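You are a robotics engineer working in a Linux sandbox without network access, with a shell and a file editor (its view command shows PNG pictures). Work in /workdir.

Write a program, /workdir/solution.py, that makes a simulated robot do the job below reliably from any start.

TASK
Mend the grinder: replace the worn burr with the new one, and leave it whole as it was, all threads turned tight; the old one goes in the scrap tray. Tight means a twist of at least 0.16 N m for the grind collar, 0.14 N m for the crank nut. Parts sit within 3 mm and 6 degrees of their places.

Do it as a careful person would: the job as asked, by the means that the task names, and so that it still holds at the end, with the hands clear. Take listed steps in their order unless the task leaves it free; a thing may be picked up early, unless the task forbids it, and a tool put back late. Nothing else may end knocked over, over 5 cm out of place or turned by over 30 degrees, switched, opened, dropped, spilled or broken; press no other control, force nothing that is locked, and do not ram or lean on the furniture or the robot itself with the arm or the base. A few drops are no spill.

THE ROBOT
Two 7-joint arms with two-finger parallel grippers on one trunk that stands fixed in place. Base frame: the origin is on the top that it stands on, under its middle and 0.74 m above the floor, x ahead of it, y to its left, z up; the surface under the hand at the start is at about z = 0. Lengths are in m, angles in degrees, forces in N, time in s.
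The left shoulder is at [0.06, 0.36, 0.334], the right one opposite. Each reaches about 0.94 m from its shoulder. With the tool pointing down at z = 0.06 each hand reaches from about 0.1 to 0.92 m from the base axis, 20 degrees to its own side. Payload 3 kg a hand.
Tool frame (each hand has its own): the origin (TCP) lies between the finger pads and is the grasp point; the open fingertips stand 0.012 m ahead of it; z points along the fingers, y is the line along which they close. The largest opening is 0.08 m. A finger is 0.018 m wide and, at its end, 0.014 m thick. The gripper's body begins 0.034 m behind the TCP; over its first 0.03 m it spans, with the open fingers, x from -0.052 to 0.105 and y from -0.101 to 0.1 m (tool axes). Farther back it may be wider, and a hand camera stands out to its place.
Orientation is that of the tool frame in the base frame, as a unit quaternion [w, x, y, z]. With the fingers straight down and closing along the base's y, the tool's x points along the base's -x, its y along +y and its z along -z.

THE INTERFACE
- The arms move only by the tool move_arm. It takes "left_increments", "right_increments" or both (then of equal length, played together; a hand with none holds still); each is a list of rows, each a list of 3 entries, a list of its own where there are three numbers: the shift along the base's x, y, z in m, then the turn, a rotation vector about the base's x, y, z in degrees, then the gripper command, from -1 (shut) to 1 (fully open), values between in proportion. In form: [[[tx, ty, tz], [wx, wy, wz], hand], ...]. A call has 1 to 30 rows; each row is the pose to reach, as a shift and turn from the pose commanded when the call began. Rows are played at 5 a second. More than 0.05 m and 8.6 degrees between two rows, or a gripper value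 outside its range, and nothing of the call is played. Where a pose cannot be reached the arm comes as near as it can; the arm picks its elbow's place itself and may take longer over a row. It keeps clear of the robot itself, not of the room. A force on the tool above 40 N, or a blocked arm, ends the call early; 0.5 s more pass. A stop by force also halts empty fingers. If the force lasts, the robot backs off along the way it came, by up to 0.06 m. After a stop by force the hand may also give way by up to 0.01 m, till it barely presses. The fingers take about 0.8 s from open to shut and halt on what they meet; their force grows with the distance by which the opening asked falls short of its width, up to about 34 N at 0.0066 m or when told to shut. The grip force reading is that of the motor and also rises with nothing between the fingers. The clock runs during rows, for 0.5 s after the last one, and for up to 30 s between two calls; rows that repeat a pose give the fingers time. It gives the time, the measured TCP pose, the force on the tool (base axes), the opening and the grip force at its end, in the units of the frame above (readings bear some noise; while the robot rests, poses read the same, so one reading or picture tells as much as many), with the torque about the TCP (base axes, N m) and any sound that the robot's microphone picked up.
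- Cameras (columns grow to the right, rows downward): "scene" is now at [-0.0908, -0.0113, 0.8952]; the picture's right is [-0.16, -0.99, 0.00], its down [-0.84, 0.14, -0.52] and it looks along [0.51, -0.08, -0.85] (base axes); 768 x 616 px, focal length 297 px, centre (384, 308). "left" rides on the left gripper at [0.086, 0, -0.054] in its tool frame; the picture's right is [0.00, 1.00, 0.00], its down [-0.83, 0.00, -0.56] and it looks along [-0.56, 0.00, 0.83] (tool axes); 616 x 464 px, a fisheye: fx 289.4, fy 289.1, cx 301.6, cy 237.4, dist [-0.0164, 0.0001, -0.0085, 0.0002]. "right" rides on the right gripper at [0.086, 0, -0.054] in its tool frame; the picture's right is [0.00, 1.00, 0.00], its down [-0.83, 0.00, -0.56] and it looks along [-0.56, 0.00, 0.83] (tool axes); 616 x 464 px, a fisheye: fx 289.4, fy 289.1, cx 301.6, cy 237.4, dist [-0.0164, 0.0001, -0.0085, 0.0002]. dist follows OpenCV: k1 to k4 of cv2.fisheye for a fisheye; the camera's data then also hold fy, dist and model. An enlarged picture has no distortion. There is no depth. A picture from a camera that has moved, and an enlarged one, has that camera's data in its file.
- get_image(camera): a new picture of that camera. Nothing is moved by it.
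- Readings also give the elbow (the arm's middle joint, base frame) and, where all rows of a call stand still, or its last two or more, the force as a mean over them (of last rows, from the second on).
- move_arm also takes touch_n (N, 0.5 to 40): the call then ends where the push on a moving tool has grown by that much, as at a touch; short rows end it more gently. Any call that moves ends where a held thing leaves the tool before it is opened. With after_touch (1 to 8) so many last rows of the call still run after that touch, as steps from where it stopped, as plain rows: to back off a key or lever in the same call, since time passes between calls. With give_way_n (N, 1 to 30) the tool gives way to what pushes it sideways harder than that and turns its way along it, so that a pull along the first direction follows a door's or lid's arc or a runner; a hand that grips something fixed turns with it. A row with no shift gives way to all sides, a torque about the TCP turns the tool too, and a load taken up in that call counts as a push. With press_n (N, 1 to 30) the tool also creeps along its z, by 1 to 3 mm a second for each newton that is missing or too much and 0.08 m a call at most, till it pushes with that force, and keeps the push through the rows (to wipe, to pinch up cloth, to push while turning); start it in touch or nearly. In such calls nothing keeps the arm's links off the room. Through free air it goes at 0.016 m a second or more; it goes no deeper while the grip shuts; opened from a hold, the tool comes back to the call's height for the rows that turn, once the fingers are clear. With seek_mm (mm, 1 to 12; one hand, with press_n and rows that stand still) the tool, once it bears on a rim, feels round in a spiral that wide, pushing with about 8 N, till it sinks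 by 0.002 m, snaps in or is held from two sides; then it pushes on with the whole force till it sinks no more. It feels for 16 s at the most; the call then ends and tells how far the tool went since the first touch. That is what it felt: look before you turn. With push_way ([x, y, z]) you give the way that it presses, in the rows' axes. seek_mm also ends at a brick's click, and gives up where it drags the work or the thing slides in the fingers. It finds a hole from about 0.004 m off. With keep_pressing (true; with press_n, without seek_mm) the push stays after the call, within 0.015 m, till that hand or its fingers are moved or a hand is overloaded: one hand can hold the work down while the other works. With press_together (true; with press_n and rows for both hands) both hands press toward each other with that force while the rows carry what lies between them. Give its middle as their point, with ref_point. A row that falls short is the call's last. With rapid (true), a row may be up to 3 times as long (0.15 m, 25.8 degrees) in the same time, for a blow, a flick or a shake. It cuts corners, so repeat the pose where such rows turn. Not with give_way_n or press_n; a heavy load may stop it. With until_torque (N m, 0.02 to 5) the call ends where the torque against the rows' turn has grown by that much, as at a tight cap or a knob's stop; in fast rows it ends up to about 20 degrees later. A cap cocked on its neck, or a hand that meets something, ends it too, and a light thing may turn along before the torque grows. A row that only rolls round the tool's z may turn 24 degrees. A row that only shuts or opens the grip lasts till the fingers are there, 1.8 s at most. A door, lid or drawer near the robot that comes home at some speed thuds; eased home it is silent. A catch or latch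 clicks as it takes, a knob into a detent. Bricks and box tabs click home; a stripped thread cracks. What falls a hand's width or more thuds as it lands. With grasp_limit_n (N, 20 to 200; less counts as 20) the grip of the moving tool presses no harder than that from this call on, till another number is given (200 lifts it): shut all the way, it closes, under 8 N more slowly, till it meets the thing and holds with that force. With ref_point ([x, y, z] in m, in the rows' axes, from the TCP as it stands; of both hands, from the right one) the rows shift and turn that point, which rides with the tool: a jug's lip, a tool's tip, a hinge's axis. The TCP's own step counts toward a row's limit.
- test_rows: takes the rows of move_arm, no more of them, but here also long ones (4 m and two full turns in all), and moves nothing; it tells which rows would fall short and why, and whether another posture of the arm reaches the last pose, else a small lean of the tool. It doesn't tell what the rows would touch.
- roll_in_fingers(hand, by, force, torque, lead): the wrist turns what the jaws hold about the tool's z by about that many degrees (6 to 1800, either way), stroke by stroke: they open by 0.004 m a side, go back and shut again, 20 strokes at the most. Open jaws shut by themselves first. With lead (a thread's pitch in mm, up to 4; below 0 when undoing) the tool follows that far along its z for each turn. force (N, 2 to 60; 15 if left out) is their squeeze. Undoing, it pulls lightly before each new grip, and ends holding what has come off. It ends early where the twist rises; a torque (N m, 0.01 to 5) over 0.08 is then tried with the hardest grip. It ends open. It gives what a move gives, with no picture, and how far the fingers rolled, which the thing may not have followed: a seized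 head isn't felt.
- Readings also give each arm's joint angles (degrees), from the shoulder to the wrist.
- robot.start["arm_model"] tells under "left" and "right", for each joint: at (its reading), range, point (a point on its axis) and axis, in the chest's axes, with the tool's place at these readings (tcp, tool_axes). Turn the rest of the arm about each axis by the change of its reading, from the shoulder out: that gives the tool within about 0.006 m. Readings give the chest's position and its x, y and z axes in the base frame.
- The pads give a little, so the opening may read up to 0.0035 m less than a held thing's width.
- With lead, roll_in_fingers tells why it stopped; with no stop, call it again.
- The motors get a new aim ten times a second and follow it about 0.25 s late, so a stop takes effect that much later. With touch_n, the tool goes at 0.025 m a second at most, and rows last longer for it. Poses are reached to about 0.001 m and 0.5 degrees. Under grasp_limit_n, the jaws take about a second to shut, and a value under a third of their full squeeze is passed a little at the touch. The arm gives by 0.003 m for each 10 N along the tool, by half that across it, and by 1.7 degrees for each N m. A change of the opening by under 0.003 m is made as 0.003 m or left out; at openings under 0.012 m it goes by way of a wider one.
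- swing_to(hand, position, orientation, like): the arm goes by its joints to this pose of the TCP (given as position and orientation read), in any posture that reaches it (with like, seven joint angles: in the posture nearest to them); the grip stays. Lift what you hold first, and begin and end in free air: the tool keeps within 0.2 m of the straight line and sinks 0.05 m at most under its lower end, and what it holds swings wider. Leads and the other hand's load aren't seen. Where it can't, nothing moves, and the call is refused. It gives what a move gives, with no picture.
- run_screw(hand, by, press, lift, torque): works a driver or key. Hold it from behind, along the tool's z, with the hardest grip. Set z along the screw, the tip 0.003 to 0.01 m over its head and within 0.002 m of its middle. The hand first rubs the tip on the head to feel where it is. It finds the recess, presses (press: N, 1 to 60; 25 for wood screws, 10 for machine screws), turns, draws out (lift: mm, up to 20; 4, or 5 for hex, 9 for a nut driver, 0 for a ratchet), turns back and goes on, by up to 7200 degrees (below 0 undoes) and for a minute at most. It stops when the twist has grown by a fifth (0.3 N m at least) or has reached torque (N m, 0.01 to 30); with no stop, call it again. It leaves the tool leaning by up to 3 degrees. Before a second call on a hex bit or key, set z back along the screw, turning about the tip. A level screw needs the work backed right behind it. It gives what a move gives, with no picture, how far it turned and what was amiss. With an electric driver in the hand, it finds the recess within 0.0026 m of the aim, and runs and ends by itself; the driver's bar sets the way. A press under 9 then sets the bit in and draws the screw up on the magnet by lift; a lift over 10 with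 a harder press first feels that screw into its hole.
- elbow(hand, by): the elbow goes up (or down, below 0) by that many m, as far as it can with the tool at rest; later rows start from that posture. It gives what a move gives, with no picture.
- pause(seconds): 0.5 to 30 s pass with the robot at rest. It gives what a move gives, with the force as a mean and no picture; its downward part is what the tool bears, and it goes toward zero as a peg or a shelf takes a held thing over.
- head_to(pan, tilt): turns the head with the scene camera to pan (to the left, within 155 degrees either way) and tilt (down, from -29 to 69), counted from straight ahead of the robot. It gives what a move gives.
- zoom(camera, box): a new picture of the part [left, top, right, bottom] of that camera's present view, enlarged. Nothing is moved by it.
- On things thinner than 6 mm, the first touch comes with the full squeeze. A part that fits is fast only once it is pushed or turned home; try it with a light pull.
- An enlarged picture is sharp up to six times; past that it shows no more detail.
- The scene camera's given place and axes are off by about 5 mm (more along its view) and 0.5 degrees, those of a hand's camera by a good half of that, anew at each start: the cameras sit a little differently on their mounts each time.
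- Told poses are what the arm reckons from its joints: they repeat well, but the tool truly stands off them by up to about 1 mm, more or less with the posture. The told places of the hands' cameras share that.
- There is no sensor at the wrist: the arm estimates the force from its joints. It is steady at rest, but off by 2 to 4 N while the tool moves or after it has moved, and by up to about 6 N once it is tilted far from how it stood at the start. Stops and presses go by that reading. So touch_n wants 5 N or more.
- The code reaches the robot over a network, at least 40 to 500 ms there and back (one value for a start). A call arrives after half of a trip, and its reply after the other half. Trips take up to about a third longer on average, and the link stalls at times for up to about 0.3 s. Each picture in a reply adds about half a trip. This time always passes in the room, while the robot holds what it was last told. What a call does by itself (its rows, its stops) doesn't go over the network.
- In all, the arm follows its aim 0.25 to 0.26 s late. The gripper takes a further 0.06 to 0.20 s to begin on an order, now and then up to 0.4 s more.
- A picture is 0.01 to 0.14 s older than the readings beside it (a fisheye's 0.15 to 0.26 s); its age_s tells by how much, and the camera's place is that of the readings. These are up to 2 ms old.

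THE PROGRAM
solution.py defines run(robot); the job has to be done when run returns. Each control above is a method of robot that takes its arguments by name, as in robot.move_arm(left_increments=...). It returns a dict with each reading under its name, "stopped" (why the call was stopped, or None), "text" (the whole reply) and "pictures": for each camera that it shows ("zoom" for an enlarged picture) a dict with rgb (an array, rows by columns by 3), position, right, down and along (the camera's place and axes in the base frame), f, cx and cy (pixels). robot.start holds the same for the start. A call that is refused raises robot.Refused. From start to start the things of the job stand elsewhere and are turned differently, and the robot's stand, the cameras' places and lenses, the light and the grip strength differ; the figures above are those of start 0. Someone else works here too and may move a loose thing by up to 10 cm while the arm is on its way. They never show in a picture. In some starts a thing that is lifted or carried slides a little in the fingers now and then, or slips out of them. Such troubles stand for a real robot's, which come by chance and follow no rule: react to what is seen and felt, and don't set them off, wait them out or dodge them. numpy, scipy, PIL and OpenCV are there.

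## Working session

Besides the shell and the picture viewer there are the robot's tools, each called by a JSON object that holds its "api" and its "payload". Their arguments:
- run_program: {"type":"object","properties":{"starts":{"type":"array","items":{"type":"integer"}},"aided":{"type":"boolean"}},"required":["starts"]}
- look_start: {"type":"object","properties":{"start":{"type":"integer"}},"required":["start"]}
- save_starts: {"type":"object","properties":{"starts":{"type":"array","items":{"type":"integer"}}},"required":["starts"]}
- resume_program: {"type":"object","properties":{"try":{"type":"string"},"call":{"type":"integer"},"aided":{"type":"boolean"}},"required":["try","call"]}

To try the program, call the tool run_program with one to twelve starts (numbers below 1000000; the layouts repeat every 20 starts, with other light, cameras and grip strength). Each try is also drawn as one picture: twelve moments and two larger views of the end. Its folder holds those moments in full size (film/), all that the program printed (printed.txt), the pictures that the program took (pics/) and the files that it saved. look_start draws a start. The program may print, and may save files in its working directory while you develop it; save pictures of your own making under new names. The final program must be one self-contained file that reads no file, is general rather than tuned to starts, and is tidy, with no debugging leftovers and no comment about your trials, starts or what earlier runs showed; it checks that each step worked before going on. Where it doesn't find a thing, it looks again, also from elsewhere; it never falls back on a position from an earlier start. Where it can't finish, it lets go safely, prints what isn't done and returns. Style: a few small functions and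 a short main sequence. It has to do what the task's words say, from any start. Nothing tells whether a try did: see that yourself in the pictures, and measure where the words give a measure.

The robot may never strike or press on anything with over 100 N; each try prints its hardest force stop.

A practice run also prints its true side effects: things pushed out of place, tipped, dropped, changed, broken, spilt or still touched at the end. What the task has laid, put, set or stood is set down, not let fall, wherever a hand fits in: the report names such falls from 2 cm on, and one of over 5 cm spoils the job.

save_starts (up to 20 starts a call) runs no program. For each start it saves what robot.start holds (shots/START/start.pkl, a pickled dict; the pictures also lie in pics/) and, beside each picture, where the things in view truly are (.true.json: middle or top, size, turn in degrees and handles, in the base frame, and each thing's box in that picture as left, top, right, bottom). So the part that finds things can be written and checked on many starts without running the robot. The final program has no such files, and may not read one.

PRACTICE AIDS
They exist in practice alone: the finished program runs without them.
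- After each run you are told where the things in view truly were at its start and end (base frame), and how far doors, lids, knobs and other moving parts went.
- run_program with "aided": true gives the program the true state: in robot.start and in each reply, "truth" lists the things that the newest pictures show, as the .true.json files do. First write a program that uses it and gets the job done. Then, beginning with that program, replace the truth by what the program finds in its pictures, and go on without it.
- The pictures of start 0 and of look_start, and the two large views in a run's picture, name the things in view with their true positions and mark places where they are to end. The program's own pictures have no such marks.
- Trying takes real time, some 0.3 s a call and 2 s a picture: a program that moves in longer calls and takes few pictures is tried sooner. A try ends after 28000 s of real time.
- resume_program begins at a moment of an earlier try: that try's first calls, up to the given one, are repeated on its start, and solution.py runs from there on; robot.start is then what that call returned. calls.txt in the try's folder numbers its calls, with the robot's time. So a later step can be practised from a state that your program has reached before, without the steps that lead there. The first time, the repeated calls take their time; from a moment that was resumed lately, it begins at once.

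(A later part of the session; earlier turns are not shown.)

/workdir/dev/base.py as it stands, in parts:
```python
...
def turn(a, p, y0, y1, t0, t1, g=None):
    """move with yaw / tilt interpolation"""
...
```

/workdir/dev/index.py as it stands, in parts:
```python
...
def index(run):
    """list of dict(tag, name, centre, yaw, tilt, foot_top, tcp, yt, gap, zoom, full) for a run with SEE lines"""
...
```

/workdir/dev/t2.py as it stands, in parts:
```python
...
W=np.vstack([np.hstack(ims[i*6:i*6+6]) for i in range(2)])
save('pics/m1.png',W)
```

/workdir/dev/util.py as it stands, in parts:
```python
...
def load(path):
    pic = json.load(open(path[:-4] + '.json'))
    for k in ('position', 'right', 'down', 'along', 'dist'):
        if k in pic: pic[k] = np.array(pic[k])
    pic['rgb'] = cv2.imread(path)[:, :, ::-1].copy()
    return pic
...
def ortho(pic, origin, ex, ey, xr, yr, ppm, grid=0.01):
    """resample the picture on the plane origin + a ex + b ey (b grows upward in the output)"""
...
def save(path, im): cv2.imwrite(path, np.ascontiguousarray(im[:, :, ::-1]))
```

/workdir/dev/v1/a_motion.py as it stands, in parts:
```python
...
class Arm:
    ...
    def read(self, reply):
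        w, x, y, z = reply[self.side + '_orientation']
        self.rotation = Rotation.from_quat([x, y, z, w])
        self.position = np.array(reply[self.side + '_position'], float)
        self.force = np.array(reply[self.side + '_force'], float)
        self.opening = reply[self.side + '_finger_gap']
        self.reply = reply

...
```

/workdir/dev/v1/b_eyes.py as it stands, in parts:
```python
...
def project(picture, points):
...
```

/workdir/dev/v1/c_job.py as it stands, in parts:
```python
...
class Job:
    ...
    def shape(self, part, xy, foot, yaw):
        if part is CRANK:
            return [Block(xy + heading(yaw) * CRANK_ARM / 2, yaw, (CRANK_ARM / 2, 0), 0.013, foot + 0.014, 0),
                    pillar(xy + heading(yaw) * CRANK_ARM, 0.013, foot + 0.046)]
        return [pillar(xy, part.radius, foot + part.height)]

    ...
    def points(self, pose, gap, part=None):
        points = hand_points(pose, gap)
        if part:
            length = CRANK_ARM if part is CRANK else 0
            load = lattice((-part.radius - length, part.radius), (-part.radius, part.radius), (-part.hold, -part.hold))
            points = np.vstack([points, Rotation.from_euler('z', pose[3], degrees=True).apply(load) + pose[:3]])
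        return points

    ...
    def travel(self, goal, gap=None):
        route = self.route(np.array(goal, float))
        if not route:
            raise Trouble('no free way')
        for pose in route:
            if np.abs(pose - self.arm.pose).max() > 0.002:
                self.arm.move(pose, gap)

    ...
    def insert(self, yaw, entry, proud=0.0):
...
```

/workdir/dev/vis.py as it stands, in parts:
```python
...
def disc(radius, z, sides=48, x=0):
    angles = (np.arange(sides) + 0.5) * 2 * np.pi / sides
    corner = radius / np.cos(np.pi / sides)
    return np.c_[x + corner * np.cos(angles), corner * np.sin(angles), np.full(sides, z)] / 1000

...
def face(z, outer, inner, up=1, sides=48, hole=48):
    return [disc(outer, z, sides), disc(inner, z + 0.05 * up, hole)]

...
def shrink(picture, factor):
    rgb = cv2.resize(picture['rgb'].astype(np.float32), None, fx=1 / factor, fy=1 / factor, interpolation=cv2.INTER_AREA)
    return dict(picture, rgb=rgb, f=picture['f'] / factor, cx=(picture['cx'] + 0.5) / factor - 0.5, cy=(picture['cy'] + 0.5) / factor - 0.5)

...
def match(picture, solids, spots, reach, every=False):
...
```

```bash
cd /workdir; cat > dev/t4.py <<'E'
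import sys; sys.path.insert(0,'dev')
from util import *; from vis import *; from index import index
from scipy.optimize import least_squares
import pickle, os
S=(2,3,4,5,6,7,8,9,10,11,12,13)
if not os.path.exists('pics/cal.pkl'):
  D={}
  for s in S:
    o,n=index(f'runs/019_start{s}')
    obs=[]
    for d in [d for d in o if d['tag']=='calib']:
        p=shrink(load(d['zoom']),2)
        for model,z in ((face(197,12,4),0.197),([disc(29,164)],0.164)):
            b=match(p,model,[Spot(np.r_[d['centre'][:2],dz]) for dz in np.arange(-0.012,0.0121,0.0005)],0.012)
            obs.append(({k:v for k,v in p.items() if k not in('rgb','edges')},z,project(p,b.place+[0,0,z]),b))
    D[s]=(o[0]['centre'][:2],obs)
  pickle.dump(D,open('pics/cal.pkl','wb'))
D=pickle.load(open('pics/cal.pkl','rb'))
np.set_printoptions(precision=2,suppress=True,linewidth=220)
for s in S:
    c,obs=D[s]
    def res(x):
        r=[]
        for p,z,uv,b in obs:
            A=np.array([p['right'],p['down'],p['along']]).T
            B=A@Rotation.from_rotvec(x[7:10]).as_matrix()
            q=dict(p,position=p['position']+A@x[:3],right=B[:,0],down=B[:,1],along=B[:,2])
            r+=list((project(q,np.r_[x[3:5],z+x[5 if z>0.18 else 6]])-uv)/p['f']*np.linalg.norm(b.place+[0,0,z]-p['position']))
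        return np.r_[np.array(r)*1000, x[7:10]/0.005*0.3]
    f=least_squares(res,np.r_[0,0,0,c,0,0,0,0,0],loss='soft_l1',f_scale=0.3,x_scale=0.001)
    print(s,'cam',f.x[:3]*1000,'rot',np.degrees(f.x[7:]),'axis err',(f.x[3:5]-c)*1000,'dz',f.x[5:7]*1000,'rms %.2f'%np.sqrt((f.fun**2).mean()),'scale z',np.array([b.place[2]*1000 for *_,b in obs]))
E
python3 dev/t4.py; grep -h "grip " runs/019_start10/printed.txt | head -8
```

```text
2 cam [0.55 1.27 8.24] rot [-0.11 -0.06 -0.23] axis err [ 0.56 -2.12] dz [2.3  2.41] rms 0.34 scale z [ 3.   2.5  2.   1.   0.   2.   1.5  2.5 -1.5 10.  -1.5  1.5]
3 cam [-0.26  2.97  4.46] rot [-0.06 -0.06  0.13] axis err [-0.91  1.11] dz [2.1  2.45] rms 0.23 scale z [ 3.  -2.   0.5 -1.5  0.5 -1.5  4.  -2.   1.   2.5 -3.  -0.5]
4 cam [ 1.28  5.83 11.09] rot [-0.2   0.05  0.08] axis err [-1.08 -1.36] dz [4.54 6.38] rms 0.21 scale z [ 3.5  0.  -1.   0.  -0.5  0.5  1.   0.   7.   8.5  0.5  2.5]
5 cam [-3.81  0.04 -3.6 ] rot [-0.09 -0.11 -0.03] axis err [-0.16 -1.33] dz [-0.37 -1.49] rms 0.29 scale z [ -3.   -5.   -4.   -4.5  -5.5  -4.5  -6.5  -5.  -11.    0.5 -11.5  -8. ]
6 cam [1.72 1.04 5.1 ] rot [-0.01 -0.09  0.28] axis err [1.12 2.01] dz [2.94 4.38] rms 0.28 scale z [ 0.5 -2.  -1.  -3.5 -4.5 -3.  -6.  -5.  -9.   0.  -9.5 -6. ]
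7 cam [-1.2   3.69  6.57] rot [0.06 0.08 0.15] axis err [ 0.99 -1.29] dz [1.97 2.27] rms 0.36 scale z [ 4.   1.   1.   1.   0.   0.5 -0.5  1.5  2.5  5.5 -2.   0.5]
8 cam [2.26 4.67 8.36] rot [-0.04 -0.02  0.05] axis err [-1.68 -0.5 ] dz [3.32 4.75] rms 0.22 scale z [ 1.5 -2.   0.  -3.  -1.5 -1.5 -2.5 -3.5  4.   4.5 -2.   1. ]
9 cam [-1.75  3.92  4.87] rot [0.   0.02 0.37] axis err [-0.38 -1.31] dz [2.42 3.06] rms 0.32 scale z [ 2.5 -2.  -1.5 -2.  -1.  -1.   4.  -1.   1.   2.5 -5.  -1.5]
10 cam [-1.99  2.44  2.98] rot [-0.12  0.06 -0.07] axis err [-0.05 -2.24] dz [1.63 1.81] rms 0.31 scale z [ 0.5 -2.5 -4.5 -3.5 -4.  -3.  -5.5 -3.5 -2.   4.  -7.  -3. ]
11 cam [-2.41  4.21  6.11] rot [ 0.11  0.07 -0.15] axis err [-0.08  1.39] dz [3.28 4.91] rms 0.28 scale z [ 1.  -2.   0.5 -2.  -0.5 -2.  -4.5 -2.  -2.  -0.5 -5.5 -3. ]
12 cam [2.1  4.48 0.46] rot [-0.26  0.13  0.14] axis err [1.92 0.32] dz [3.77 6.38] rms 0.35 scale z [ -6.5 -10.  -10.  -11.  -12.  -11.5 -12.  -12.  -12.   -9.5 -12.  -12. ]
13 cam [ 0.32  4.14 14.28] rot [-0.03  0.01 -0.11] axis err [-0.73  0.76] dz [4.86 7.51] rms 0.21 scale z [5.  2.  2.5 2.5 2.  2.5 8.  2.5 4.5 8.  1.  3. ]
  34.8 grip crank nut 0.0234 [0.27   0.05   0.1962] [ 1.8 -1.4  0. ] 44.1
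 131.0 grip grinder crank 0.023 [0.2698 0.0497 0.1847] [ 2.1  0.3 -0.7] 44.0
 151.3 grip hopper cover 0.0559 [0.27   0.0498 0.1689] [ 1.3  1.1 -1.3] 43.8
 172.4 grip copper hopper 0.0576 [0.2702 0.0504 0.1411] [ 1.9  0.7 -0.2] 43.8
 194.5 grip grind collar 0.057 [0.2698 0.0497 0.1137] [-0.4  1.8  1.2] 44.0
 299.8 grip grinding ring 0.0405 [0.2699 0.0496 0.1107] [ 1.6  1.6 -0.5] 44.0
 323.4 grip worn burr 0.0158 [0.2698 0.0506 0.1639] [ 0.8 -1.4 -0.5] 44.5
 346.8 grip new burr 0.0146 [0.3587 0.0649 0.0879] [-0.2  1.7 -0.1] 43.2
```

```bash
cd /workdir; cat > dev/calib.py <<'E'
import sys; sys.path.insert(0,'dev')
from util import *; from vis import *
from scipy.optimize import least_squares
import pickle
D=pickle.load(open('pics/cal.pkl','rb'))
def fix(p,x):
    A=np.array([p['right'],p['down'],p['along']]).T
    return dict(p,position=p['position']+A@x[:3])
def calib(s,zn=0.197,zc=0.164):
    c,obs=D[s]
    def res(x):
        r=[]
        for p,z,uv,b in obs:
            r+=list((project(fix(p,x),np.r_[x[3:5],zn if z>0.18 else zc])-uv)/p['f']*np.linalg.norm(b.place+[0,0,z]-p['position']))
        return np.array(r)*1000
    return least_squares(res,np.r_[0,0,0,c],loss='soft_l1',f_scale=0.3,x_scale=0.001)
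if __name__=='__main__':
    np.set_printoptions(precision=2,suppress=True,linewidth=220)
    for zn in (0.196,0.197,0.198):
        print(zn,[ (zc,round(sum(calib(s,zn,zc).cost for s in D),1)) for zc in (0.161,0.162,0.163,0.164,0.165)])
    for s in D:
        f=calib(s); print(s,f.x[:3]*1000,(f.x[3:]-D[s][0])*1000,f.fun)
E
python3 dev/calib.py
cat > dev/t5.py <<'E'
import sys; sys.path.insert(0,'dev')
from calib import *; from index import index
H={'crank nut':0.016,'grinder crank':0.013,'hopper cover':0.019,'copper hopper':0.042,'grind collar':0.034,'grinding ring':0.030,'new burr':0.104}
s=9
x=calib(s).x; o,n=index(f'runs/019_start{s}'); ims=[]
for name,h in H.items():
    d=[d for d in o if d['name']==name and d['tag']=='gripped'][-1]
    p=fix(load(d['zoom']),x); half=0.033 if name in('hopper cover','copper hopper','grind collar') else 0.0225 if 'ring' in name and 'ing ring' in name else 0.015
    ims.append(ortho(p,np.r_[d['tcp'][:2],h],[1,0,0],[0,1,0],(-half,half),(-half,half),240/half,grid=0)[:480,:480])
    cv2.putText(ims[-1],'%s half=%g'%(name,half*1000),(5,15),0,0.5,(255,255,0),1)
    cv2.drawMarker(ims[-1],(240,240),(0,255,255),0,12)
ims.append(ims[0]*0)
save('pics/m1.png',np.vstack([np.hstack(ims[:4]),np.hstack(ims[4:])]))
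E
rm pics/m1.png; python3 dev/t5.py
```

```text
0.196 [(0.161, np.float64(11.0)), (0.162, np.float64(10.5)), (0.163, np.float64(12.0)), (0.164, np.float64(15.1)), (0.165, np.float64(19.1))]
0.197 [(0.161, np.float64(13.3)), (0.162, np.float64(11.0)), (0.163, np.float64(9.5)), (0.164, np.float64(10.0)), (0.165, np.float64(12.5))]
0.198 [(0.161, np.float64(17.9)), (0.162, np.float64(14.4)), (0.163, np.float64(11.6)), (0.164, np.float64(9.5)), (0.165, np.float64(8.7))]
2 [ 0.51 -0.02  4.96] [ 0.55 -2.17] [-0.24 -0.14 -0.04  0.14  0.7   0.07  0.73  0.72  0.31 -0.19 -0.05  0.09 -0.01 -0.48 -0.11 -0.19  0.01 -0.35 -0.43  1.72 -0.08 -0.11 -0.12  0.3 ]
3 [-0.47  1.67  1.19] [-0.94  1.07] [-0.2  -0.16 -0.17 -0.06  0.26  0.09 -0.03  0.38 -0.11 -0.05 -0.14  0.15  0.28 -0.08  0.34 -0.18 -0.04 -0.2   0.04  1.33 -0.02 -0.39 -0.01  0.16]
4 [1.51 3.06 3.45] [-1.13 -1.47] [-0.42  0.05 -0.18  0.26  0.17 -0.05  0.32  0.46  0.04 -0.4  -0.15  0.08  0.02 -0.42  0.13 -0.01  0.2  -0.01 -0.    1.55 -0.17 -0.62 -0.03 -0.04]
5 [-4.03  0.86 -2.22] [-0.18 -1.34] [-0.14 -0.01 -0.24  0.08  0.33 -0.01  0.19  0.19  0.21 -0.14 -0.18  0.06  0.01  0.03 -0.12 -0.26 -0.12 -0.73  0.11  1.28  0.19 -0.18 -0.15  0.23]
6 [ 1.47 -1.39 -0.22] [1.07 1.97] [-0.34  0.09 -0.31  0.02 -0.17  0.26 -0.37  0.14  0.23 -0.17  0.01 -0.22 -0.1   0.36  0.11  0.11  0.16 -0.29  0.26  1.36  0.17 -0.44  0.14 -0.38]
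7 [-1.09  2.22  3.78] [ 0.97 -1.33] [-0.39  0.14 -0.05 -0.01 -0.16 -0.13  0.15 -0.02 -0.06  0.11 -0.09  0.11  0.1  -0.15  0.22  0.15 -0.13 -0.16  0.14  2.1   0.01 -0.31  0.2  -0.13]
8 [2.35 2.26 2.58] [-1.71 -0.51] [-0.04  0.08 -0.07 -0.02 -0.09  0.15  0.03  0.22  0.11 -0.28 -0.15  0.06  0.1  -0.08  0.14 -0.03  0.21 -0.17  0.04  1.51 -0.09 -0.42 -0.17 -0.01]
9 [-1.92  2.31  1.18] [-0.43 -1.36] [-0.47 -0.12 -0.18 -0.01 -0.01  0.15 -0.19  0.15 -0.23 -0.01 -0.1  -0.    0.27  0.11  0.42 -0.01  0.07 -0.28  0.31  1.83 -0.01 -0.46  0.24 -0.05]
10 [-1.87  1.65  0.48] [-0.05 -2.28] [-0.03  0.03  0.06  0.17 -0.14 -0.2   0.14  0.23  0.18 -0.13  0.15  0.22 -0.11 -0.17 -0.01 -0.02 -0.04 -0.32 -0.06  1.88 -0.11 -0.26 -0.02  0.06]
11 [-2.3   1.37  0.38] [-0.08  1.33] [-0.1   0.1   0.02 -0.08  0.02  0.38  0.22  0.    0.08  0.07  0.24 -0.24 -0.04 -0.23 -0.01 -0.36  0.04  0.   -0.05  1.73 -0.12 -0.11 -0.33  0.09]
12 [ 2.63  1.96 -7.86] [1.86 0.23] [-0.39 -0.07 -0.08  0.15 -0.11  0.17  0.08  0.54  0.11 -0.53 -0.04 -0.06  0.04 -0.14  0.23 -0.02  0.13  0.09  0.2   2.18 -0.41 -0.13  0.03 -0.59]
13 [0.47 0.23 5.93] [-0.66  0.64] [-0.22  0.26  0.04 -0.01  0.15  0.16  0.16  0.3   0.17 -0.32  0.12 -0.15  0.05 -0.07  0.01 -0.04 -0.09  0.09 -0.1   1.47 -0.12 -0.51 -0.25 -0.21]
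```

View /workdir/pics/m1.png

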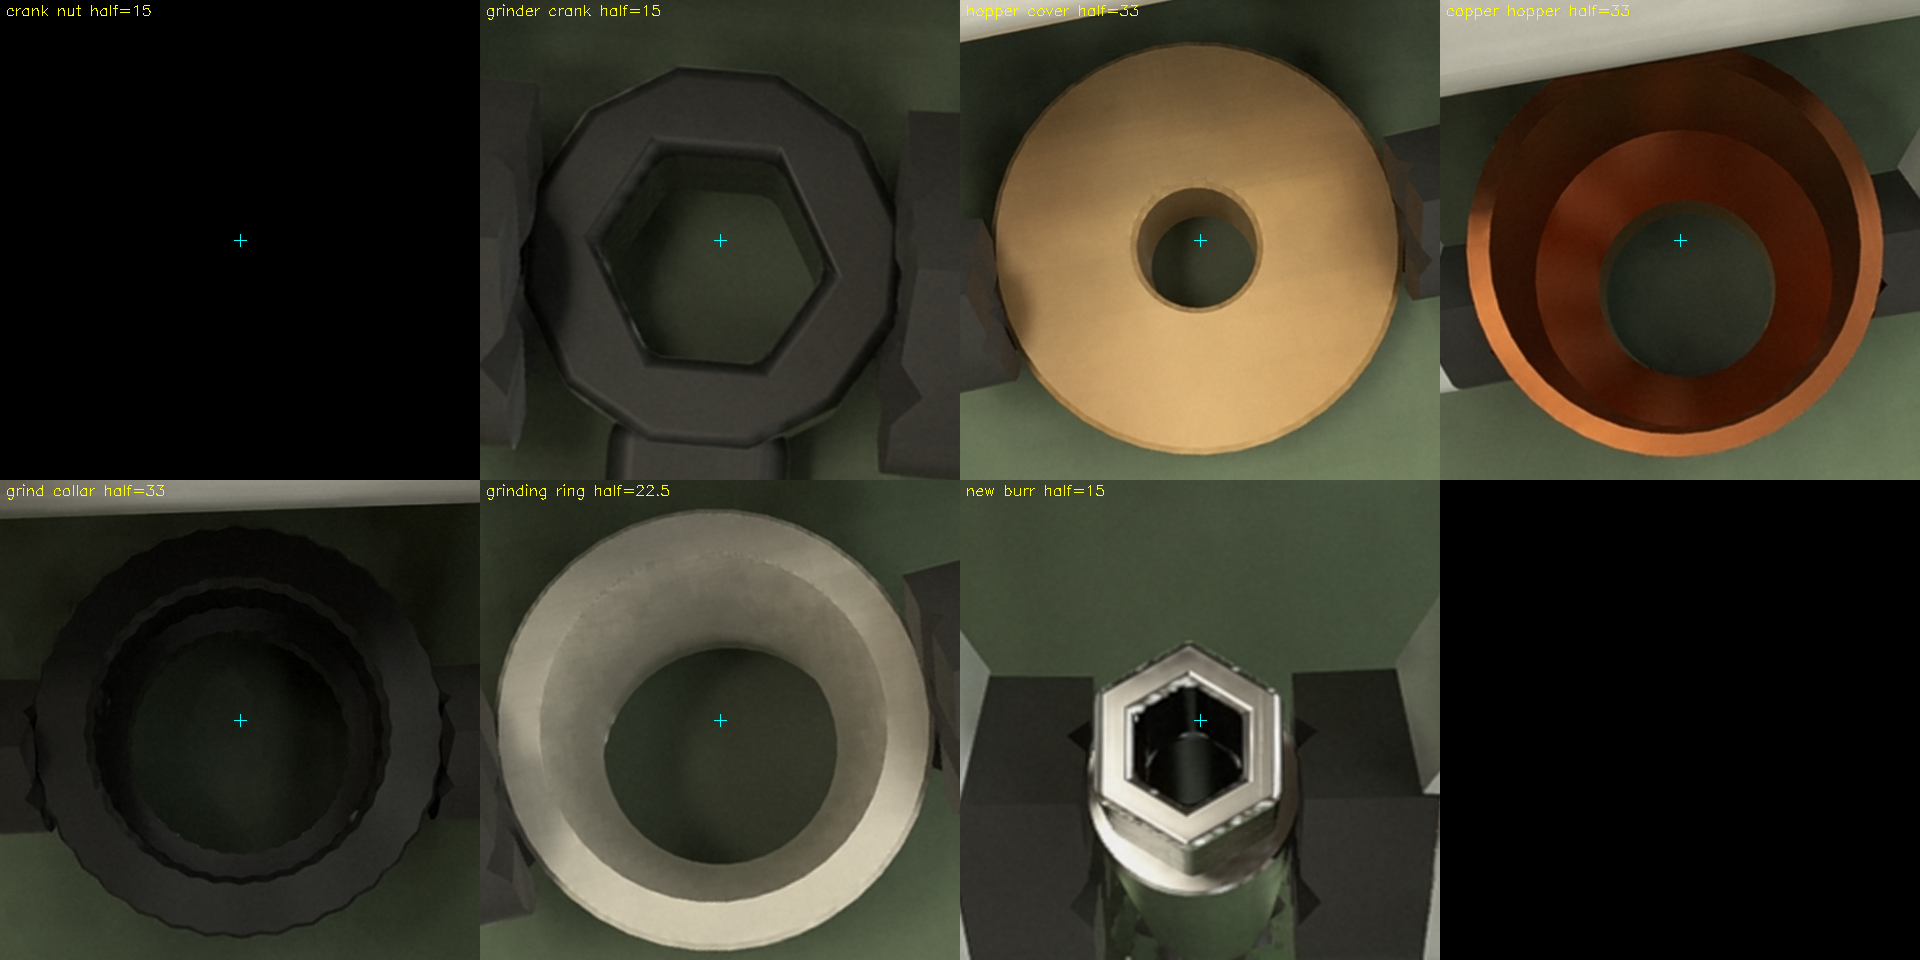

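```bash
cd /workdir; for r in 020_start29 020_start30 020_start17; do echo $r; awk '/insert grind collar/,/released grind collar/' runs/$r/log.txt | grep -E "stroke|proof|reply" | grep -v SEE | cut -c1-170 | tail -12;  awk '/insert crank nut/,/released crank nut/' runs/$r/log.txt | grep -E "stroke|proof|reply" | grep -v SEE | cut -c1-170 | tail -9; done; grep -h -B3 -A2 "left the tool" runs/020_start16/log.txt runs/020_start18/log.txt | cut -c1-260
```

```text
020_start29
 546.0 stroke 6 z 0.0004 [ 1.2 -1.3 -1.1] [0.04, -0.16, 0.14] 0.0571 25.0
 556.4 stroke 7 z 0.0002 [ 1.2 -2.3  0.6] [0.14, -0.29, 0.11] 0.0568 25.0
 566.1 stroke 8 z 0.0004 [ 0.4 -1.9  0.4] [0.02, -0.11, 0.01] 0.0568 25.0
 573.8    reply stopped in row 8 (right hand): the torque grew by the amount asked; th [] [ 0.3705 -0.0528  0.1145] [ 0.1 -5.1  6.8]
 573.8 stroke 9 z 0.0007 [ 0.1 -5.1  6.8] [0.5, -0.14, -0.06] 0.0571 92.54328940609244
 575.5 proof 0.25 lag 0.8 0.0571
 582.6    reply stopped in row 2 (right hand): the torque grew by the amount asked; th [] [ 0.3699 -0.05    0.114 ] [ 1.8 -1.3  6. ]
 582.6 stroke 10 z 0.0006 [ 1.8 -1.3  6. ] [0.33, 0.37, -0.07] 0.0571 138.26430523503248
 584.5 proof 0.24 lag 0.2 0.0571
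 589.2    reply stopped in row 2 (right hand): the torque grew by the amount asked; th [] [ 0.3694 -0.0491  0.1137] [-0.3  0.1  5.9]
 589.2 stroke 11 z 0.0003 [-0.3  0.1  5.9] [0.23, 0.32, -0.28] 0.0571 135.70147711841742
 590.9 proof 0.14 lag 0.9 0.0571
 780.0 stroke 7 z 0.0004 [ 2.8 -2.9  1.1] [0.0, 0.05, 0.01] 0.0231 -20.0
 790.5 stroke 8 z 0.0004 [-1.8  0.5 -0.2] [-0.15, 0.03, 0.05] 0.0241 -20.0
 804.1 stroke 9 z 0.0006 [-0.9  1.   1.7] [0.05, 0.06, 0.02] 0.0234 -20.0
 812.4    reply stopped in row 12 (right hand): the torque grew by the amount asked; t [] [ 0.3703 -0.0502  0.198 ] [-1.7  0.9  1.5]
 812.4 stroke 10 z 0.0006 [-1.7  0.9  1.5] [0.02, -0.05, -0.25] 0.0231 103.80794147730595
 814.1 proof 0.3 lag 1.0 0.0231
 820.0    reply stopped in row 2 (right hand): the torque grew by the amount asked; th [] [ 0.3701 -0.0505  0.1977] [-1.  -1.1  2.1]
 820.0 stroke 11 z 0.0010 [-1.  -1.1  2.1] [0.19, -0.06, 0.05] 0.0234 206.3498278005057
 821.7 proof 0.5 lag 0.3 0.0234
020_start30
 447.8 stroke 5 z 0.0006 [0.5 2.4 1.5] [-0.07, -0.11, 0.06] 0.0568 56.05973047466409
 449.2 proof 0.11 lag 0.2 0.0568
 456.8    reply stopped in row 10 (right hand): the torque grew by the amount asked; t [] [0.2695 0.0497 0.115 ] [-0.1  2.8  1. ]
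 456.8 stroke 6 z 0.0001 [-0.1  2.8  1. ] [-0.12, -0.03, 0.12] 0.0573 67.64924168219079
 458.2 proof -0.01 lag -0.1 0.0573
 467.2    reply stopped in row 15 (right hand): the torque grew by the amount asked; t [] [0.2698 0.0499 0.1149] [1.5 2.  1. ]
 467.2 stroke 7 z 0.0006 [1.5 2.  1. ] [-0.06, 0.23, 0.13] 0.0573 32.73161709500263
 468.6 proof 0.23 lag 0.3 0.0573
 478.0 stroke 8 z 0.0007 [-1.4 -1.1  1.3] [0.37, 0.19, 0.16] 0.0568 25.0
 487.5    reply stopped in row 14 (right hand): the torque grew by the amount asked; t [] [0.2698 0.0504 0.1139] [-0.5  1.6  0.3]
 487.5 stroke 9 z 0.0005 [-0.5  1.6  0.3] [0.04, -0.04, -0.06] 0.057 39.19914336102656
 488.9 proof 0.45 lag 0.5 0.057
 615.2 stroke 3 z -0.0002 [ 0.8  2.9 -0.2] [-0.21, 0.2, -0.03] 0.0239 -20.0
 622.2 stroke 4 z -0.0002 [ 1.8  2.5 -0.1] [-0.04, 0.21, 0.01] 0.0242 -20.0
 630.6 stroke 5 z 0.0000 [0.4 1.5 0.4] [0.1, -0.02, 0.06] 0.0232 -20.0
 638.0 stroke 6 z -0.0001 [0.8 1.6 1.7] [-0.05, 0.22, 0.06] 0.0242 -20.0
 645.7 stroke 7 z -0.0002 [2.4 1.6 0.7] [0.14, 0.16, 0.01] 0.0237 -20.0
 655.0 stroke 8 z -0.0001 [-2.6  1.7  0.6] [0.0, 0.01, 0.07] 0.0232 -20.0
 663.7    reply stopped in row 13 (right hand): the torque grew by the amount asked; t [] [0.2697 0.0499 0.197 ] [0.6 1.4 0.4]
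 663.7 stroke 9 z 0.0003 [0.6 1.4 0.4] [0.01, 0.09, -0.03] 0.0232 93.40276637226347
 665.1 proof 0.44 lag 0.6 0.0235
020_start17
  86.5 stroke 8 rise 0.0001 [-0.6 -0.8 -7.5] 0.0235
  94.5 stroke 9 rise 0.0021 [-0.3 -1.1  0. ] 0.0245
  97.3 SEE lifted crank nut ([0.27, 0.0, 0.214], 46.0, 0, [0.206, 0.222]) tcp [ 0.2698 -0.0006  0.2215] [210.   0.] gap 0.0245 [49.8, -12.9, 10.2, 151.0, 3.4, 41.6, -152.9]
 103.3    reply stopped in row 13 (right hand): the held thing left the tool; the comm ['heard: thud'] [0.3732 0.0546 0.2418] [-1.9 -2.1  0.1]
 103.3 short [0.3732 0.0546 0.2418] [39.5, 2.0, 13.4, 130.5, -0.5, 47.8, -60.7] nts allow a turn about the tool's z of: [180.0, -140.0]
chest position: [0.0, -0.0, 0.3342]
chest axes: [[1.0, 0.0, 0.0], [0.0, 1.0, 0.0], [0.0, 0.0, 1.0]]
head pan, tilt: [0.0, 62.0]
heard: thud
stopped in row 13 (right hand): the held thing left the tool; the commanded pose is now the measured one
 103.3 TROUBLE the arm did not get to [ 0.42   0.08   0.242 70.711  0.   ]
 103.3 {'new burr': {'name': 'new burr', 'centre': [0.339, -0.052, 0.052], 'size': [0.028, 0.026, 0.104], 'yaw': -130.0, 'tilt': 0, 'foot_top_z': [0.0, 0.104]}, 'hopper cover': {'name': 'hopper cover', 'centre': [0.27, 0.0, 0.155], 'size': [0.058, 0.057, 0.019
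--
 325.3 grip new burr 0.0157 [ 0.2857 -0.3618  0.0877] [ 0.1 -1.1 -0.3] 37.4
 325.3 SEE gripped new burr ([0.286, -0.362, 0.052], 56.0, 0, [0.0, 0.104]) tcp [ 0.2857 -0.3618  0.0877] [-40.507  45.   ] gap 0.0157 [1.9, 4.7, -14.8, 159.7, 23.3, 60.0, 7.3]
 326.4 SEE lifted new burr ([0.286, -0.363, 0.102], 56.0, 0, [0.05, 0.154]) tcp [ 0.2854 -0.3629  0.1377] [-40.507  45.   ] gap 0.0157 [0.9, -6.1, -15.7, 160.7, 17.9, 68.0, 13.1]
 329.9    reply stopped in row 6 (right hand): the held thing left the tool; the comma ['heard: thud'] [ 0.2956 -0.274   0.314 ] [-0.5 -2.2 -0.9]
 329.9 short [ 0.2956 -0.274   0.314 ] [16.9, -21.2, -3.2, 143.7, 6.9, 101.9, 10.1] he tool's z of: [180.0, -290.0]
chest position: [0.0, -0.0002, 0.3338]
chest axes: [[1.0, -0.0001, -0.0001], [0.0001, 1.0, 0.0001], [0.0001, -0.0001, 1.0]]
head pan, tilt: [-0.1, 62.1]
heard: thud
stopped in row 6 (right hand): the held thing left the tool; the commanded pose is now the measured one
 329.9 TROUBLE the arm did not get to [ 3.20000e-01 -5.00000e-02  3.14000e-01  1.13493e+02  4.50000e+01]
 329.9 {'mill scrap': {'name': 'mill scrap', 'top': [0.343, 0.283, 0.004], 'size': [0.144, 0.114], 'yaw': -119.0}, 'leaflet': {'name': 'leaflet', 'centre': [0.523, -0.351, 0.133], 'size': [0.42, 0.193, 0.265], 'yaw': -72.0, 'tilt': 0, 'foot_top_z': [0.0, 0.265
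```

```bash
cd /workdir
cat > dev/v2/a_shapes.py <<'E'
"""Replace the grinder's worn burr with the right arm, guided by the head and hand cameras."""
from collections import namedtuple

import cv2
import numpy as np
from scipy.optimize import least_squares
from scipy.spatial import ConvexHull
from scipy.spatial.transform import Rotation


# ---------------------------------------------------------------- shapes
# A shape is a list of convex pieces, each an array of points. Sizes are written in mm and kept in m.

def disc(radius, z, sides=32, x=0):
    angles = (np.arange(sides) + 0.5) * 2 * np.pi / sides
    corner = radius / np.cos(np.pi / sides)
    return np.c_[x + corner * np.cos(angles), corner * np.sin(angles), np.full(sides, z)] / 1000


def turned(*profile, **kind):
    rings = [disc(radius, z, **kind) for radius, z in profile]
    return [np.vstack(pair) for pair in zip(rings, rings[1:])]


def box(*spans, step=np.inf):
    axes = [np.linspace(a, b, 2 + int((b - a) / step) if b > a else 1) for a, b in spans]
    return np.stack(np.meshgrid(*axes), -1).reshape(-1, 3) / 1000


def face(z, *radii, sides=32):
    return [disc(radius, z + 0.05 * index * np.sign(z - 1), sides) for index, radius in enumerate(radii)]


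# seat: height of its foot in the grinder; hold, tilt: height of the TCP over its foot and lean of the hand;
# waist: where it is held when it is not upright; period: the turn after which it looks the same (0 if round).
class Part(namedtuple('Part', 'name seat hold tilt width waist period body top under')):
    __hash__, __eq__ = object.__hash__, object.__eq__


BURR_BODY = turned((13.5, 0), (13, 8), (8, 30), (8, 92)) + turned((6, 92), (6, 104), sides=6)
BURR_TOP = [disc(7.9, 92)] + face(104, 6, 3.9, sides=6)
NUT = Part('crank nut', 0.181, 0.0155, 0, 0.024, (0, 0, 0.008), 0,
           turned((12, 0), (12, 15.5)), face(15.5, 12, 3.8), face(0, 12, 3.8))
CRANK = Part('crank', 0.168, 0.0165, 45, 0.0235, (0.077, 0, 0.034), 360,
             turned((12, 0), (12, 13), sides=12) + [box((12, 82), (-6, 6), (2, 10))]
             + turned((6, 10), (11, 32), (11, 40), (7, 46), x=77),
             [box((11, 82), (-6, 6), (10, 10)), disc(12, 13, 12), disc(6.8, 13.05, 6), disc(11, 36, x=77)], [])
COVER = Part('hopper cover', 0.145, 0.0235, 45, 0.057, (0, 0, 0.012), 0,
             turned((25, 0), (25, 7)) + turned((28.7, 7), (28.7, 18)), face(18, 28.7, 8.7), face(0, 25, 8.7))
HOPPER = Part('hopper', 0.110, 0.031, 45, 0.058, (0, 0, 0.028), 0,
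              turned((19.5, 0), (19.5, 8), (29, 20), (29, 42)), face(42, 29, 26), face(0, 19.5, 17))
COLLAR = Part('grind collar', 0.084, 0.030, 45, 0.058, (0, 0, 0.017), 0,
              turned((28.7, 0), (28.7, 34)), face(34, 28.7, 20.5), face(0, 28.7, 25))
RING = Part('grinding ring', 0.076, 0.035, 45, 0.042, (0, 0, 0.015), 0,
            turned((21, 0), (21, 30)), face(30, 21, 16.5), face(0, 21, 15))
WORN = Part('worn burr', 0.076, 0.088, 45, 0.016, (0, 0, 0.06), 60, BURR_BODY, BURR_TOP, [])
NEW = WORN._replace(name='new burr')
STACK = [NUT, CRANK, COVER, HOPPER, COLLAR, RING]
POST_TOP = 0.1905

BASE = ([box((-55, 55), (-55, 55), (0, 76)), box((-55, 55), (-55, 55), (76, 76))]
        + turned((25, 76), (25, 95)) + turned((4, 95), (4, 191)))
TRAY = [box((-75, 75), (-60, 60), (0, 35)), box((-75, 75), (-60, 60), (35, 35))]
LEAFLET = [np.vstack([box((-96, 96), (-210, 210), (0, 0)), box((0, 0), (-210, 210), (265, 265))])]

Spot = namedtuple('Spot', 'place turn score', defaults=(Rotation.identity(), 0))


def turn_of(yaw, lean=0, spin=0):
    return Rotation.from_euler('ZYZ', [yaw, lean, spin], degrees=True)


def placed(shape, spot):
    return [piece @ spot.turn.as_matrix().T + spot.place for piece in shape]


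def heading(angle):
    return np.array([np.cos(np.radians(angle)), np.sin(np.radians(angle)), 0])


def bearing(vector):
    return np.degrees(np.arctan2(vector[1], vector[0]))


def facing(spot):
    return bearing(spot.turn.apply([1, 0, 0]))


def wrap(angle, period=360):
    return (angle + period / 2) % period - period / 2


def apart(a, b):
    return np.linalg.norm(a[:2] - b[:2])
E
cat > dev/v2/b_view.py <<'E'


# ---------------------------------------------------------------- seeing

def project(picture, points):
    x, y, z = ((points - picture['position']) @ picture[axis] for axis in ('right', 'down', 'along'))
    scale = 1 / np.maximum(z, 1e-6)
    if picture.get('model') == 'fisheye':
        radius = np.hypot(x, y) + 1e-9
        angle = np.arctan2(radius, z)
        scale = angle * np.polyval(np.r_[picture['dist'][::-1], 1], angle ** 2) / radius
    return np.stack([picture['cx'] + picture['f'] * scale * x,
                     picture['cy'] + picture.get('fy', picture['f']) * scale * y], -1)


FLOOR = 12
def edges(image):
    """Each edge as a thin ridge of height one, its direction coded without regard to which side is brighter."""
    smooth = cv2.GaussianBlur(image.astype(np.float32), (0, 0), 1)
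    x, y = (np.atleast_3d(cv2.Sobel(smooth, -1, *way)) for way in ((1, 0), (0, 1)))
    xx, yy, xy = (x * x).sum(2), (y * y).sum(2), (x * y).sum(2)
    power = xx + yy
    grain = 1 + FLOOR * np.median(power[smooth.any(2)]) if image.ndim == 3 else 1
    return np.dstack([xx - yy, 2 * xy]) / (cv2.dilate(power, np.ones((5, 5))) + np.float32(grain))[..., None]


class View:
    """A picture laid onto a level square: columns run along the base's x, rows along its y."""

    def __init__(self, picture, centre, half, step):
        self.eye, self.corner, self.step = picture['position'], centre - [half, half, 0], step
        span = np.arange(0, 2 * half, step)
        self.points = self.corner + np.dstack([*np.meshgrid(span, span), np.zeros((len(span),) * 2)])
        blur = 0.4 * step * picture['f'] / np.linalg.norm(centre - self.eye)
        sharp = picture['rgb'].astype(np.float32)
        where = project(picture, self.points).astype(np.float32)
        self.rgb = cv2.remap(cv2.GaussianBlur(sharp, (0, 0), blur), where, None, cv2.INTER_LINEAR)
        self.edges = edges(self.rgb)

    def pixels(self, points):
        rays = points - self.eye
        return (self.eye + rays * (self.corner[2] - self.eye[2]) / rays[:, 2:] - self.corner)[:, :2] / self.step

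    def sketch(self, pieces):
        outlines = [self.pixels(p) for p in sorted(pieces, key=lambda p: -np.linalg.norm(p.mean(0) - self.eye))]
        corner = np.floor(np.vstack(outlines).min(0)) - 4
        size = (np.vstack(outlines).max(0) - corner + 5).astype(int)
        canvas = np.zeros(size[::-1] * 3, np.uint8)
        for index, outline in enumerate(outlines):
            hull = cv2.convexHull(np.int32(16 * (3 * (outline - corner) + 1)))
            cv2.fillConvexPoly(canvas, hull, 80 + index * 67 % 170, shift=4)
        return cv2.resize(canvas, tuple(size), interpolation=cv2.INTER_AREA), corner

    def fit(self, shape, spot, reach):
        """Slide the drawn shape to where the picture's edges bear it out best."""
        pieces = placed(shape, spot)
        canvas, corner = self.sketch(pieces)
        pattern, slack = edges(canvas), int(reach / self.step) + 1
        size = canvas.shape[1] + 2 * slack, canvas.shape[0] + 2 * slack
        window = cv2.warpAffine(self.edges, np.c_[np.eye(2), slack - corner], size)
        scores = cv2.matchTemplate(window, pattern, cv2.TM_CCORR) / (pattern ** 2).sum()
        _, score, _, peak = cv2.minMaxLoc(cv2.resize(scores, None, fx=3, fy=3, interpolation=cv2.INTER_CUBIC))
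        nearness = (self.eye[2] - np.vstack(pieces)[:, 2].mean()) / (self.eye[2] - self.corner[2])
        shift = ((np.array(peak) - 1) / 3 - slack) * self.step * nearness
        return Spot(spot.place + [*shift, 0], spot.turn, score)

    def best(self, shape, spots, reach):
        found = max((self.fit(shape, spot, reach) for spot in spots), key=lambda spot: spot.score)
        return self.fit(shape, found, reach / 4)
E
cat > dev/lib.py <<'E'
import sys, pickle, glob, json, time, os
sys.path.insert(0,'/workdir/dev')
exec(open('/workdir/dev/v2/a_shapes.py').read()+open('/workdir/dev/v2/b_view.py').read())
from util import load, save
from index import index
np.set_printoptions(precision=2,suppress=True,linewidth=220)
P={'crank nut':NUT,'grinder crank':CRANK,'hopper cover':COVER,'copper hopper':HOPPER,'grind collar':COLLAR,'grinding ring':RING,'worn burr':WORN,'new burr':NEW}
def frame(p): return np.array([p['right'],p['down'],p['along']]).T
def fix(p,t): return dict(p,position=p['position']+frame(p)@t)
def draw(v,shape,spot,size=300):
    im=np.clip(v.rgb,0,255).astype(np.uint8); k=size/im.shape[0]
    im=cv2.resize(im,(size,size),interpolation=cv2.INTER_CUBIC)
    for pc in placed(shape,spot):
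        cv2.polylines(im,[cv2.convexHull(np.int32(((v.pixels(pc)+0.5)*k-0.5)*16))],True,(0,255,255),1,cv2.LINE_AA,4)
    return im
def sheet(path,ims,cols):
    ims=list(ims)+[ims[0]*0]*(-len(ims)%cols)
    save(path,np.vstack([np.hstack(ims[i:i+cols]) for i in range(0,len(ims),cols)]))
def label(im,t): cv2.putText(im,t,(3,12),0,0.42,(255,255,0),1,cv2.LINE_AA); return im
E
cat > dev/t6.py <<'E'
from lib import *
S=(2,3,4,5,6,7,8,9,10,11,12,13); CAL={}
for s in S:
    o,n=index(f'runs/019_start{s}')
    if n!=len(o): print('index mismatch',s,n,len(o))
    pics=[load(d['zoom']) for d in o if d['tag']=='calib']; c=o[0]['centre']
    t=np.zeros(3); axis=np.r_[c[:2],NUT.seat]
    for it,reach in enumerate((0.015,0.004)):
        A=[];b=[];sc=[]
        for p in pics:
            q=fix(p,t); top=axis+[0,0,0.0155]
            v=View(q,top,0.018+reach,0.0002 if it else 0.0003); f=v.best(NUT.top,[Spot(axis)],reach); sc.append(f.score)
            ray=f.place+[0,0,0.0155]-q['position']; ray/=np.linalg.norm(ray); N=np.eye(3)-np.outer(ray,ray)
            A.append(N@np.c_[frame(p),-np.eye(3)[:,:2]]); b.append(N@(axis-f.place))
        A=np.vstack(A); b=np.hstack(b); x=np.linalg.lstsq(A,b,rcond=None)[0]
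        t=t+x[:3]; axis=axis+[*x[3:],0]
    print(s,'t',t*1000,'axis err',(axis-c)[:2]*1000,'res',np.linalg.norm((A@x-b).reshape(-1,3),axis=1)*1000,'sc',np.array(sc))
    CAL[s]=(t,axis)
pickle.dump(CAL,open('pics/cal2.pkl','wb'))
print(np.mean([CAL[s][0] for s in S],0)*1000)
E
python3 dev/t6.py
```

```text
2 t [ 0.6  -0.41  4.71] axis err [ 0.63 -2.08] res [0.4  0.63 0.26 0.49 0.35 0.12] sc [0.63 0.6  0.55 0.55 0.54 0.6 ]
3 t [-0.45  0.92 -0.24] axis err [-0.88  1.2 ] res [0.34 0.23 0.24 0.39 0.49 0.2 ] sc [0.44 0.57 0.55 0.44 0.48 0.61]
4 t [1.49 2.27 1.65] axis err [-1.02 -1.39] res [0.61 0.21 0.23 0.24 0.51 0.3 ] sc [0.5  0.64 0.59 0.55 0.47 0.7 ]
5 t [-4.03  0.03 -4.12] axis err [-0.04 -1.18] res [0.3  0.37 0.08 0.29 0.1  0.23] sc [0.54 0.55 0.58 0.49 0.51 0.63]
6 t [ 1.31 -1.65 -0.85] axis err [1.23 1.94] res [0.42 0.24 0.24 0.22 0.2  0.58] sc [0.61 0.74 0.57 0.56 0.45 0.67]
7 t [-1.17  1.71  2.66] axis err [ 1.06 -1.15] res [0.34 0.12 0.04 0.25 0.02 0.42] sc [0.53 0.58 0.59 0.55 0.51 0.64]
8 t [2.41 1.56 0.54] axis err [-1.59 -0.47] res [0.27 0.1  0.07 0.07 0.05 0.21] sc [0.53 0.56 0.54 0.57 0.53 0.52]
9 t [-1.9   1.67 -0.16] axis err [-0.39 -1.23] res [0.44 0.12 0.16 0.31 0.23 0.32] sc [0.58 0.64 0.56 0.46 0.54 0.65]
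10 t [-1.97  1.28 -0.48] axis err [-0.01 -2.25] res [0.16 0.27 0.37 0.08 0.33 0.27] sc [0.54 0.57 0.57 0.52 0.48 0.54]
11 t [-2.4   0.6  -1.81] axis err [0.07 1.42] res [0.07 0.21 0.17 0.2  0.2  0.16] sc [0.52 0.56 0.57 0.5  0.59 0.75]
12 t [ 2.49  1.74 -8.33] axis err [1.81 0.33] res [0.1  0.35 0.36 0.27 0.31 0.27] sc [0.61 0.59 0.48 0.5  0.58 0.45]
13 t [ 0.4  -0.3   5.05] axis err [-0.58  0.63] res [0.32 0.24 0.39 0.13 0.3  0.35] sc [0.56 0.6  0.58 0.56 0.55 0.62]
[-0.27  0.78 -0.12]
```

```bash
cd /workdir; cat > dev/t7.py <<'E'
from lib import *
from collections import defaultdict
CAL=pickle.load(open('pics/cal2.pkl','rb'))
def see(part,pic,spot,reach=0.006,turns=(0,)):
    pts=np.vstack(placed(part.top,spot)); lo,hi=pts.min(0),pts.max(0)
    centre=(lo+hi)/2; centre[2]=placed(part.top,spot)[-2 if part is not CRANK else 1][0,2]
    step=max(0.00015,part.width/130)*STEP
    v=View(pic,centre,(hi-lo).max()/2+reach+0.01,step)
    return v,v.best(part.top,[Spot(spot.place,turn_of(t)*spot.turn) for t in turns],reach)
STEP=float(sys.argv[1]) if len(sys.argv)>1 else 1
if __name__=='__main__':
  T=defaultdict(list)
  for s,(t,axis) in CAL.items():
    o,n=index(f'runs/019_start{s}'); ref=None; hold={}
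    for d in o:
        if d['tag'] in('calib','between','proof','end') or 'centre' not in d or not d['zoom']: continue
        part=P[d['name']]; pic=fix(load(d['zoom']),t); tag=d['tag']; yaw=d['yt'][0]
        if part is CRANK and tag not in('parked','loose'): continue
        inhand=tag in('gripped','lifted','carried','over post','inserted')
        if tag=='gripped': hold[part]=part.hold
        if inhand: place=d['tcp']-[0,0,part.hold]
        elif tag in('mounted','released'): place=np.r_[axis[:2],part.seat]
        else: place=np.r_[d['centre'][:2]-(0.038*heading(d['yaw'])[:2] if part is CRANK else 0),0.004 if part is WORN else 0]
        turns=np.arange(-30,30,3) if part.period==60 else np.arange(-6,6.1,1) if part is CRANK else (0,)
        v,f=see(part,pic,Spot(place,turn_of(d['yaw'])),turns=turns)
        e=turn_of(-yaw).apply(f.place-place)[:2]*1000
        if tag=='gripped': ref=e
        key=(part.name,'held' if inhand else 'table' if tag in('parked','loose') else 'seat')
        T[key].append((f.score,*e,*( (e-ref) if tag in('lifted','carried','over post') else (np.nan,np.nan)),wrap(facing(f)-d['yaw']),s,tag,draw(v,part.top,f,240)))
  ims=[]
  for k,r in T.items():
    a=np.array([x[:6] for x in r],float)
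    print('%-14s %-5s n=%3d score min %.2f med %.2f | e mean'%(*k,len(a),a[:,0].min(),np.median(a[:,0])),a[:,1:3].mean(0),'sd',a[:,1:3].std(0),'| drift max',np.nanmax(abs(a[:,3:5]),0) if k[1]=='held' else '','| yaw %.1f max %.1f'%(a[:,5].mean(),abs(a[:,5]).max()))
    w=r[a[:,0].argmin()]; ims.append(label(w[-1],'%s %s %d %s %.2f'%(k[0][-6:],k[1],w[6],w[7],w[0])))
  sheet('pics/m1.png',ims,8)
E
time python3 dev/t7.py
```

```text
crank nut      seat  n= 19 score min 0.44 med 0.53 | e mean [ 0.21 -0.15] sd [0.29 0.24] | drift max  | yaw 0.0 max 0.0
crank nut      held  n= 63 score min 0.38 med 0.48 | e mean [0.53 0.01] sd [1.76 1.33] | drift max [4.5  4.32] | yaw 0.0 max 0.0
crank nut      table n= 18 score min 0.48 med 0.55 | e mean [-0.25 -0.12] sd [1.64 1.18] | drift max  | yaw 0.0 max 0.0
crank          table n= 19 score min 0.33 med 0.66 | e mean [-0.08  0.1 ] sd [1.68 1.4 ] | drift max  | yaw 0.1 max 1.0
hopper cover   seat  n= 19 score min 0.75 med 0.84 | e mean [-0.04  0.05] sd [0.46 0.39] | drift max  | yaw 0.0 max 0.0
hopper cover   held  n= 65 score min 0.45 med 0.68 | e mean [-0.35  0.11] sd [1.31 1.05] | drift max [0.93 2.82] | yaw 0.0 max 0.0
hopper cover   table n= 19 score min 0.82 med 0.94 | e mean [-0.68  0.58] sd [1.36 1.02] | drift max  | yaw 0.0 max 0.0
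hopper         seat  n= 19 score min 0.67 med 0.82 | e mean [-0.03  0.16] sd [0.21 0.2 ] | drift max  | yaw 0.0 max 0.0
hopper         held  n= 65 score min 0.41 med 0.69 | e mean [0.06 0.16] sd [1.59 1.05] | drift max [1.36 2.47] | yaw 0.0 max 0.0
hopper         table n= 19 score min 0.51 med 0.74 | e mean [-0.36  0.24] sd [1.35 1.09] | drift max  | yaw 0.0 max 0.0
grind collar   seat  n= 18 score min 0.36 med 0.48 | e mean [-0.1   0.04] sd [0.48 0.35] | drift max  | yaw 0.0 max 0.0
grind collar   held  n= 62 score min 0.15 med 0.49 | e mean [-0.9   0.17] sd [1.29 1.37] | drift max [3.29 3.8 ] | yaw 0.0 max 0.0
grind collar   table n= 18 score min 0.55 med 0.70 | e mean [-0.65  0.17] sd [1.39 1.19] | drift max  | yaw 0.0 max 0.0
grinding ring  seat  n= 18 score min 0.62 med 0.76 | e mean [0.08 0.17] sd [0.36 0.45] | drift max  | yaw 0.0 max 0.0
grinding ring  held  n= 62 score min 0.36 med 0.47 | e mean [-0.18  0.17] sd [1.22 1.14] | drift max [1.92 2.12] | yaw 0.0 max 0.0
grinding ring  table n= 18 score min 0.57 med 0.85 | e mean [-0.55  0.34] sd [0.94 1.35] | drift max  | yaw 0.0 max 0.0
worn burr      seat  n= 10 score min 0.34 med 0.41 | e mean [-0.1   0.14] sd [0.35 0.18] | drift max  | yaw 1.5 max 3.0
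worn burr      held  n= 30 score min 0.14 med 0.26 | e mean [-1.77  0.1 ] sd [1.94 0.85] | drift max [2.41 1.54] | yaw -0.1 max 3.0
worn burr      table n= 10 score min 0.37 med 0.43 | e mean [-0.74  0.17] sd [1.67 0.7 ] | drift max  | yaw -0.3 max 3.0
new burr       table n= 10 score min 0.39 med 0.43 | e mean [-0.29 -0.13] sd [1.16 1.3 ] | drift max  | yaw 0.0 max 0.0
new burr       held  n= 32 score min 0.36 med 0.44 | e mean [-0.18 -0.05] sd [1.07 1.15] | drift max [1.45 1.96] | yaw 0.1 max 3.0
new burr       seat  n=  8 score min 0.45 med 0.47 | e mean [-0.07  0.3 ] sd [0.28 0.33] | drift max  | yaw -1.1 max 9.0
real	0m24.920s
user	0m24.109s
sys	0m0.820s
```

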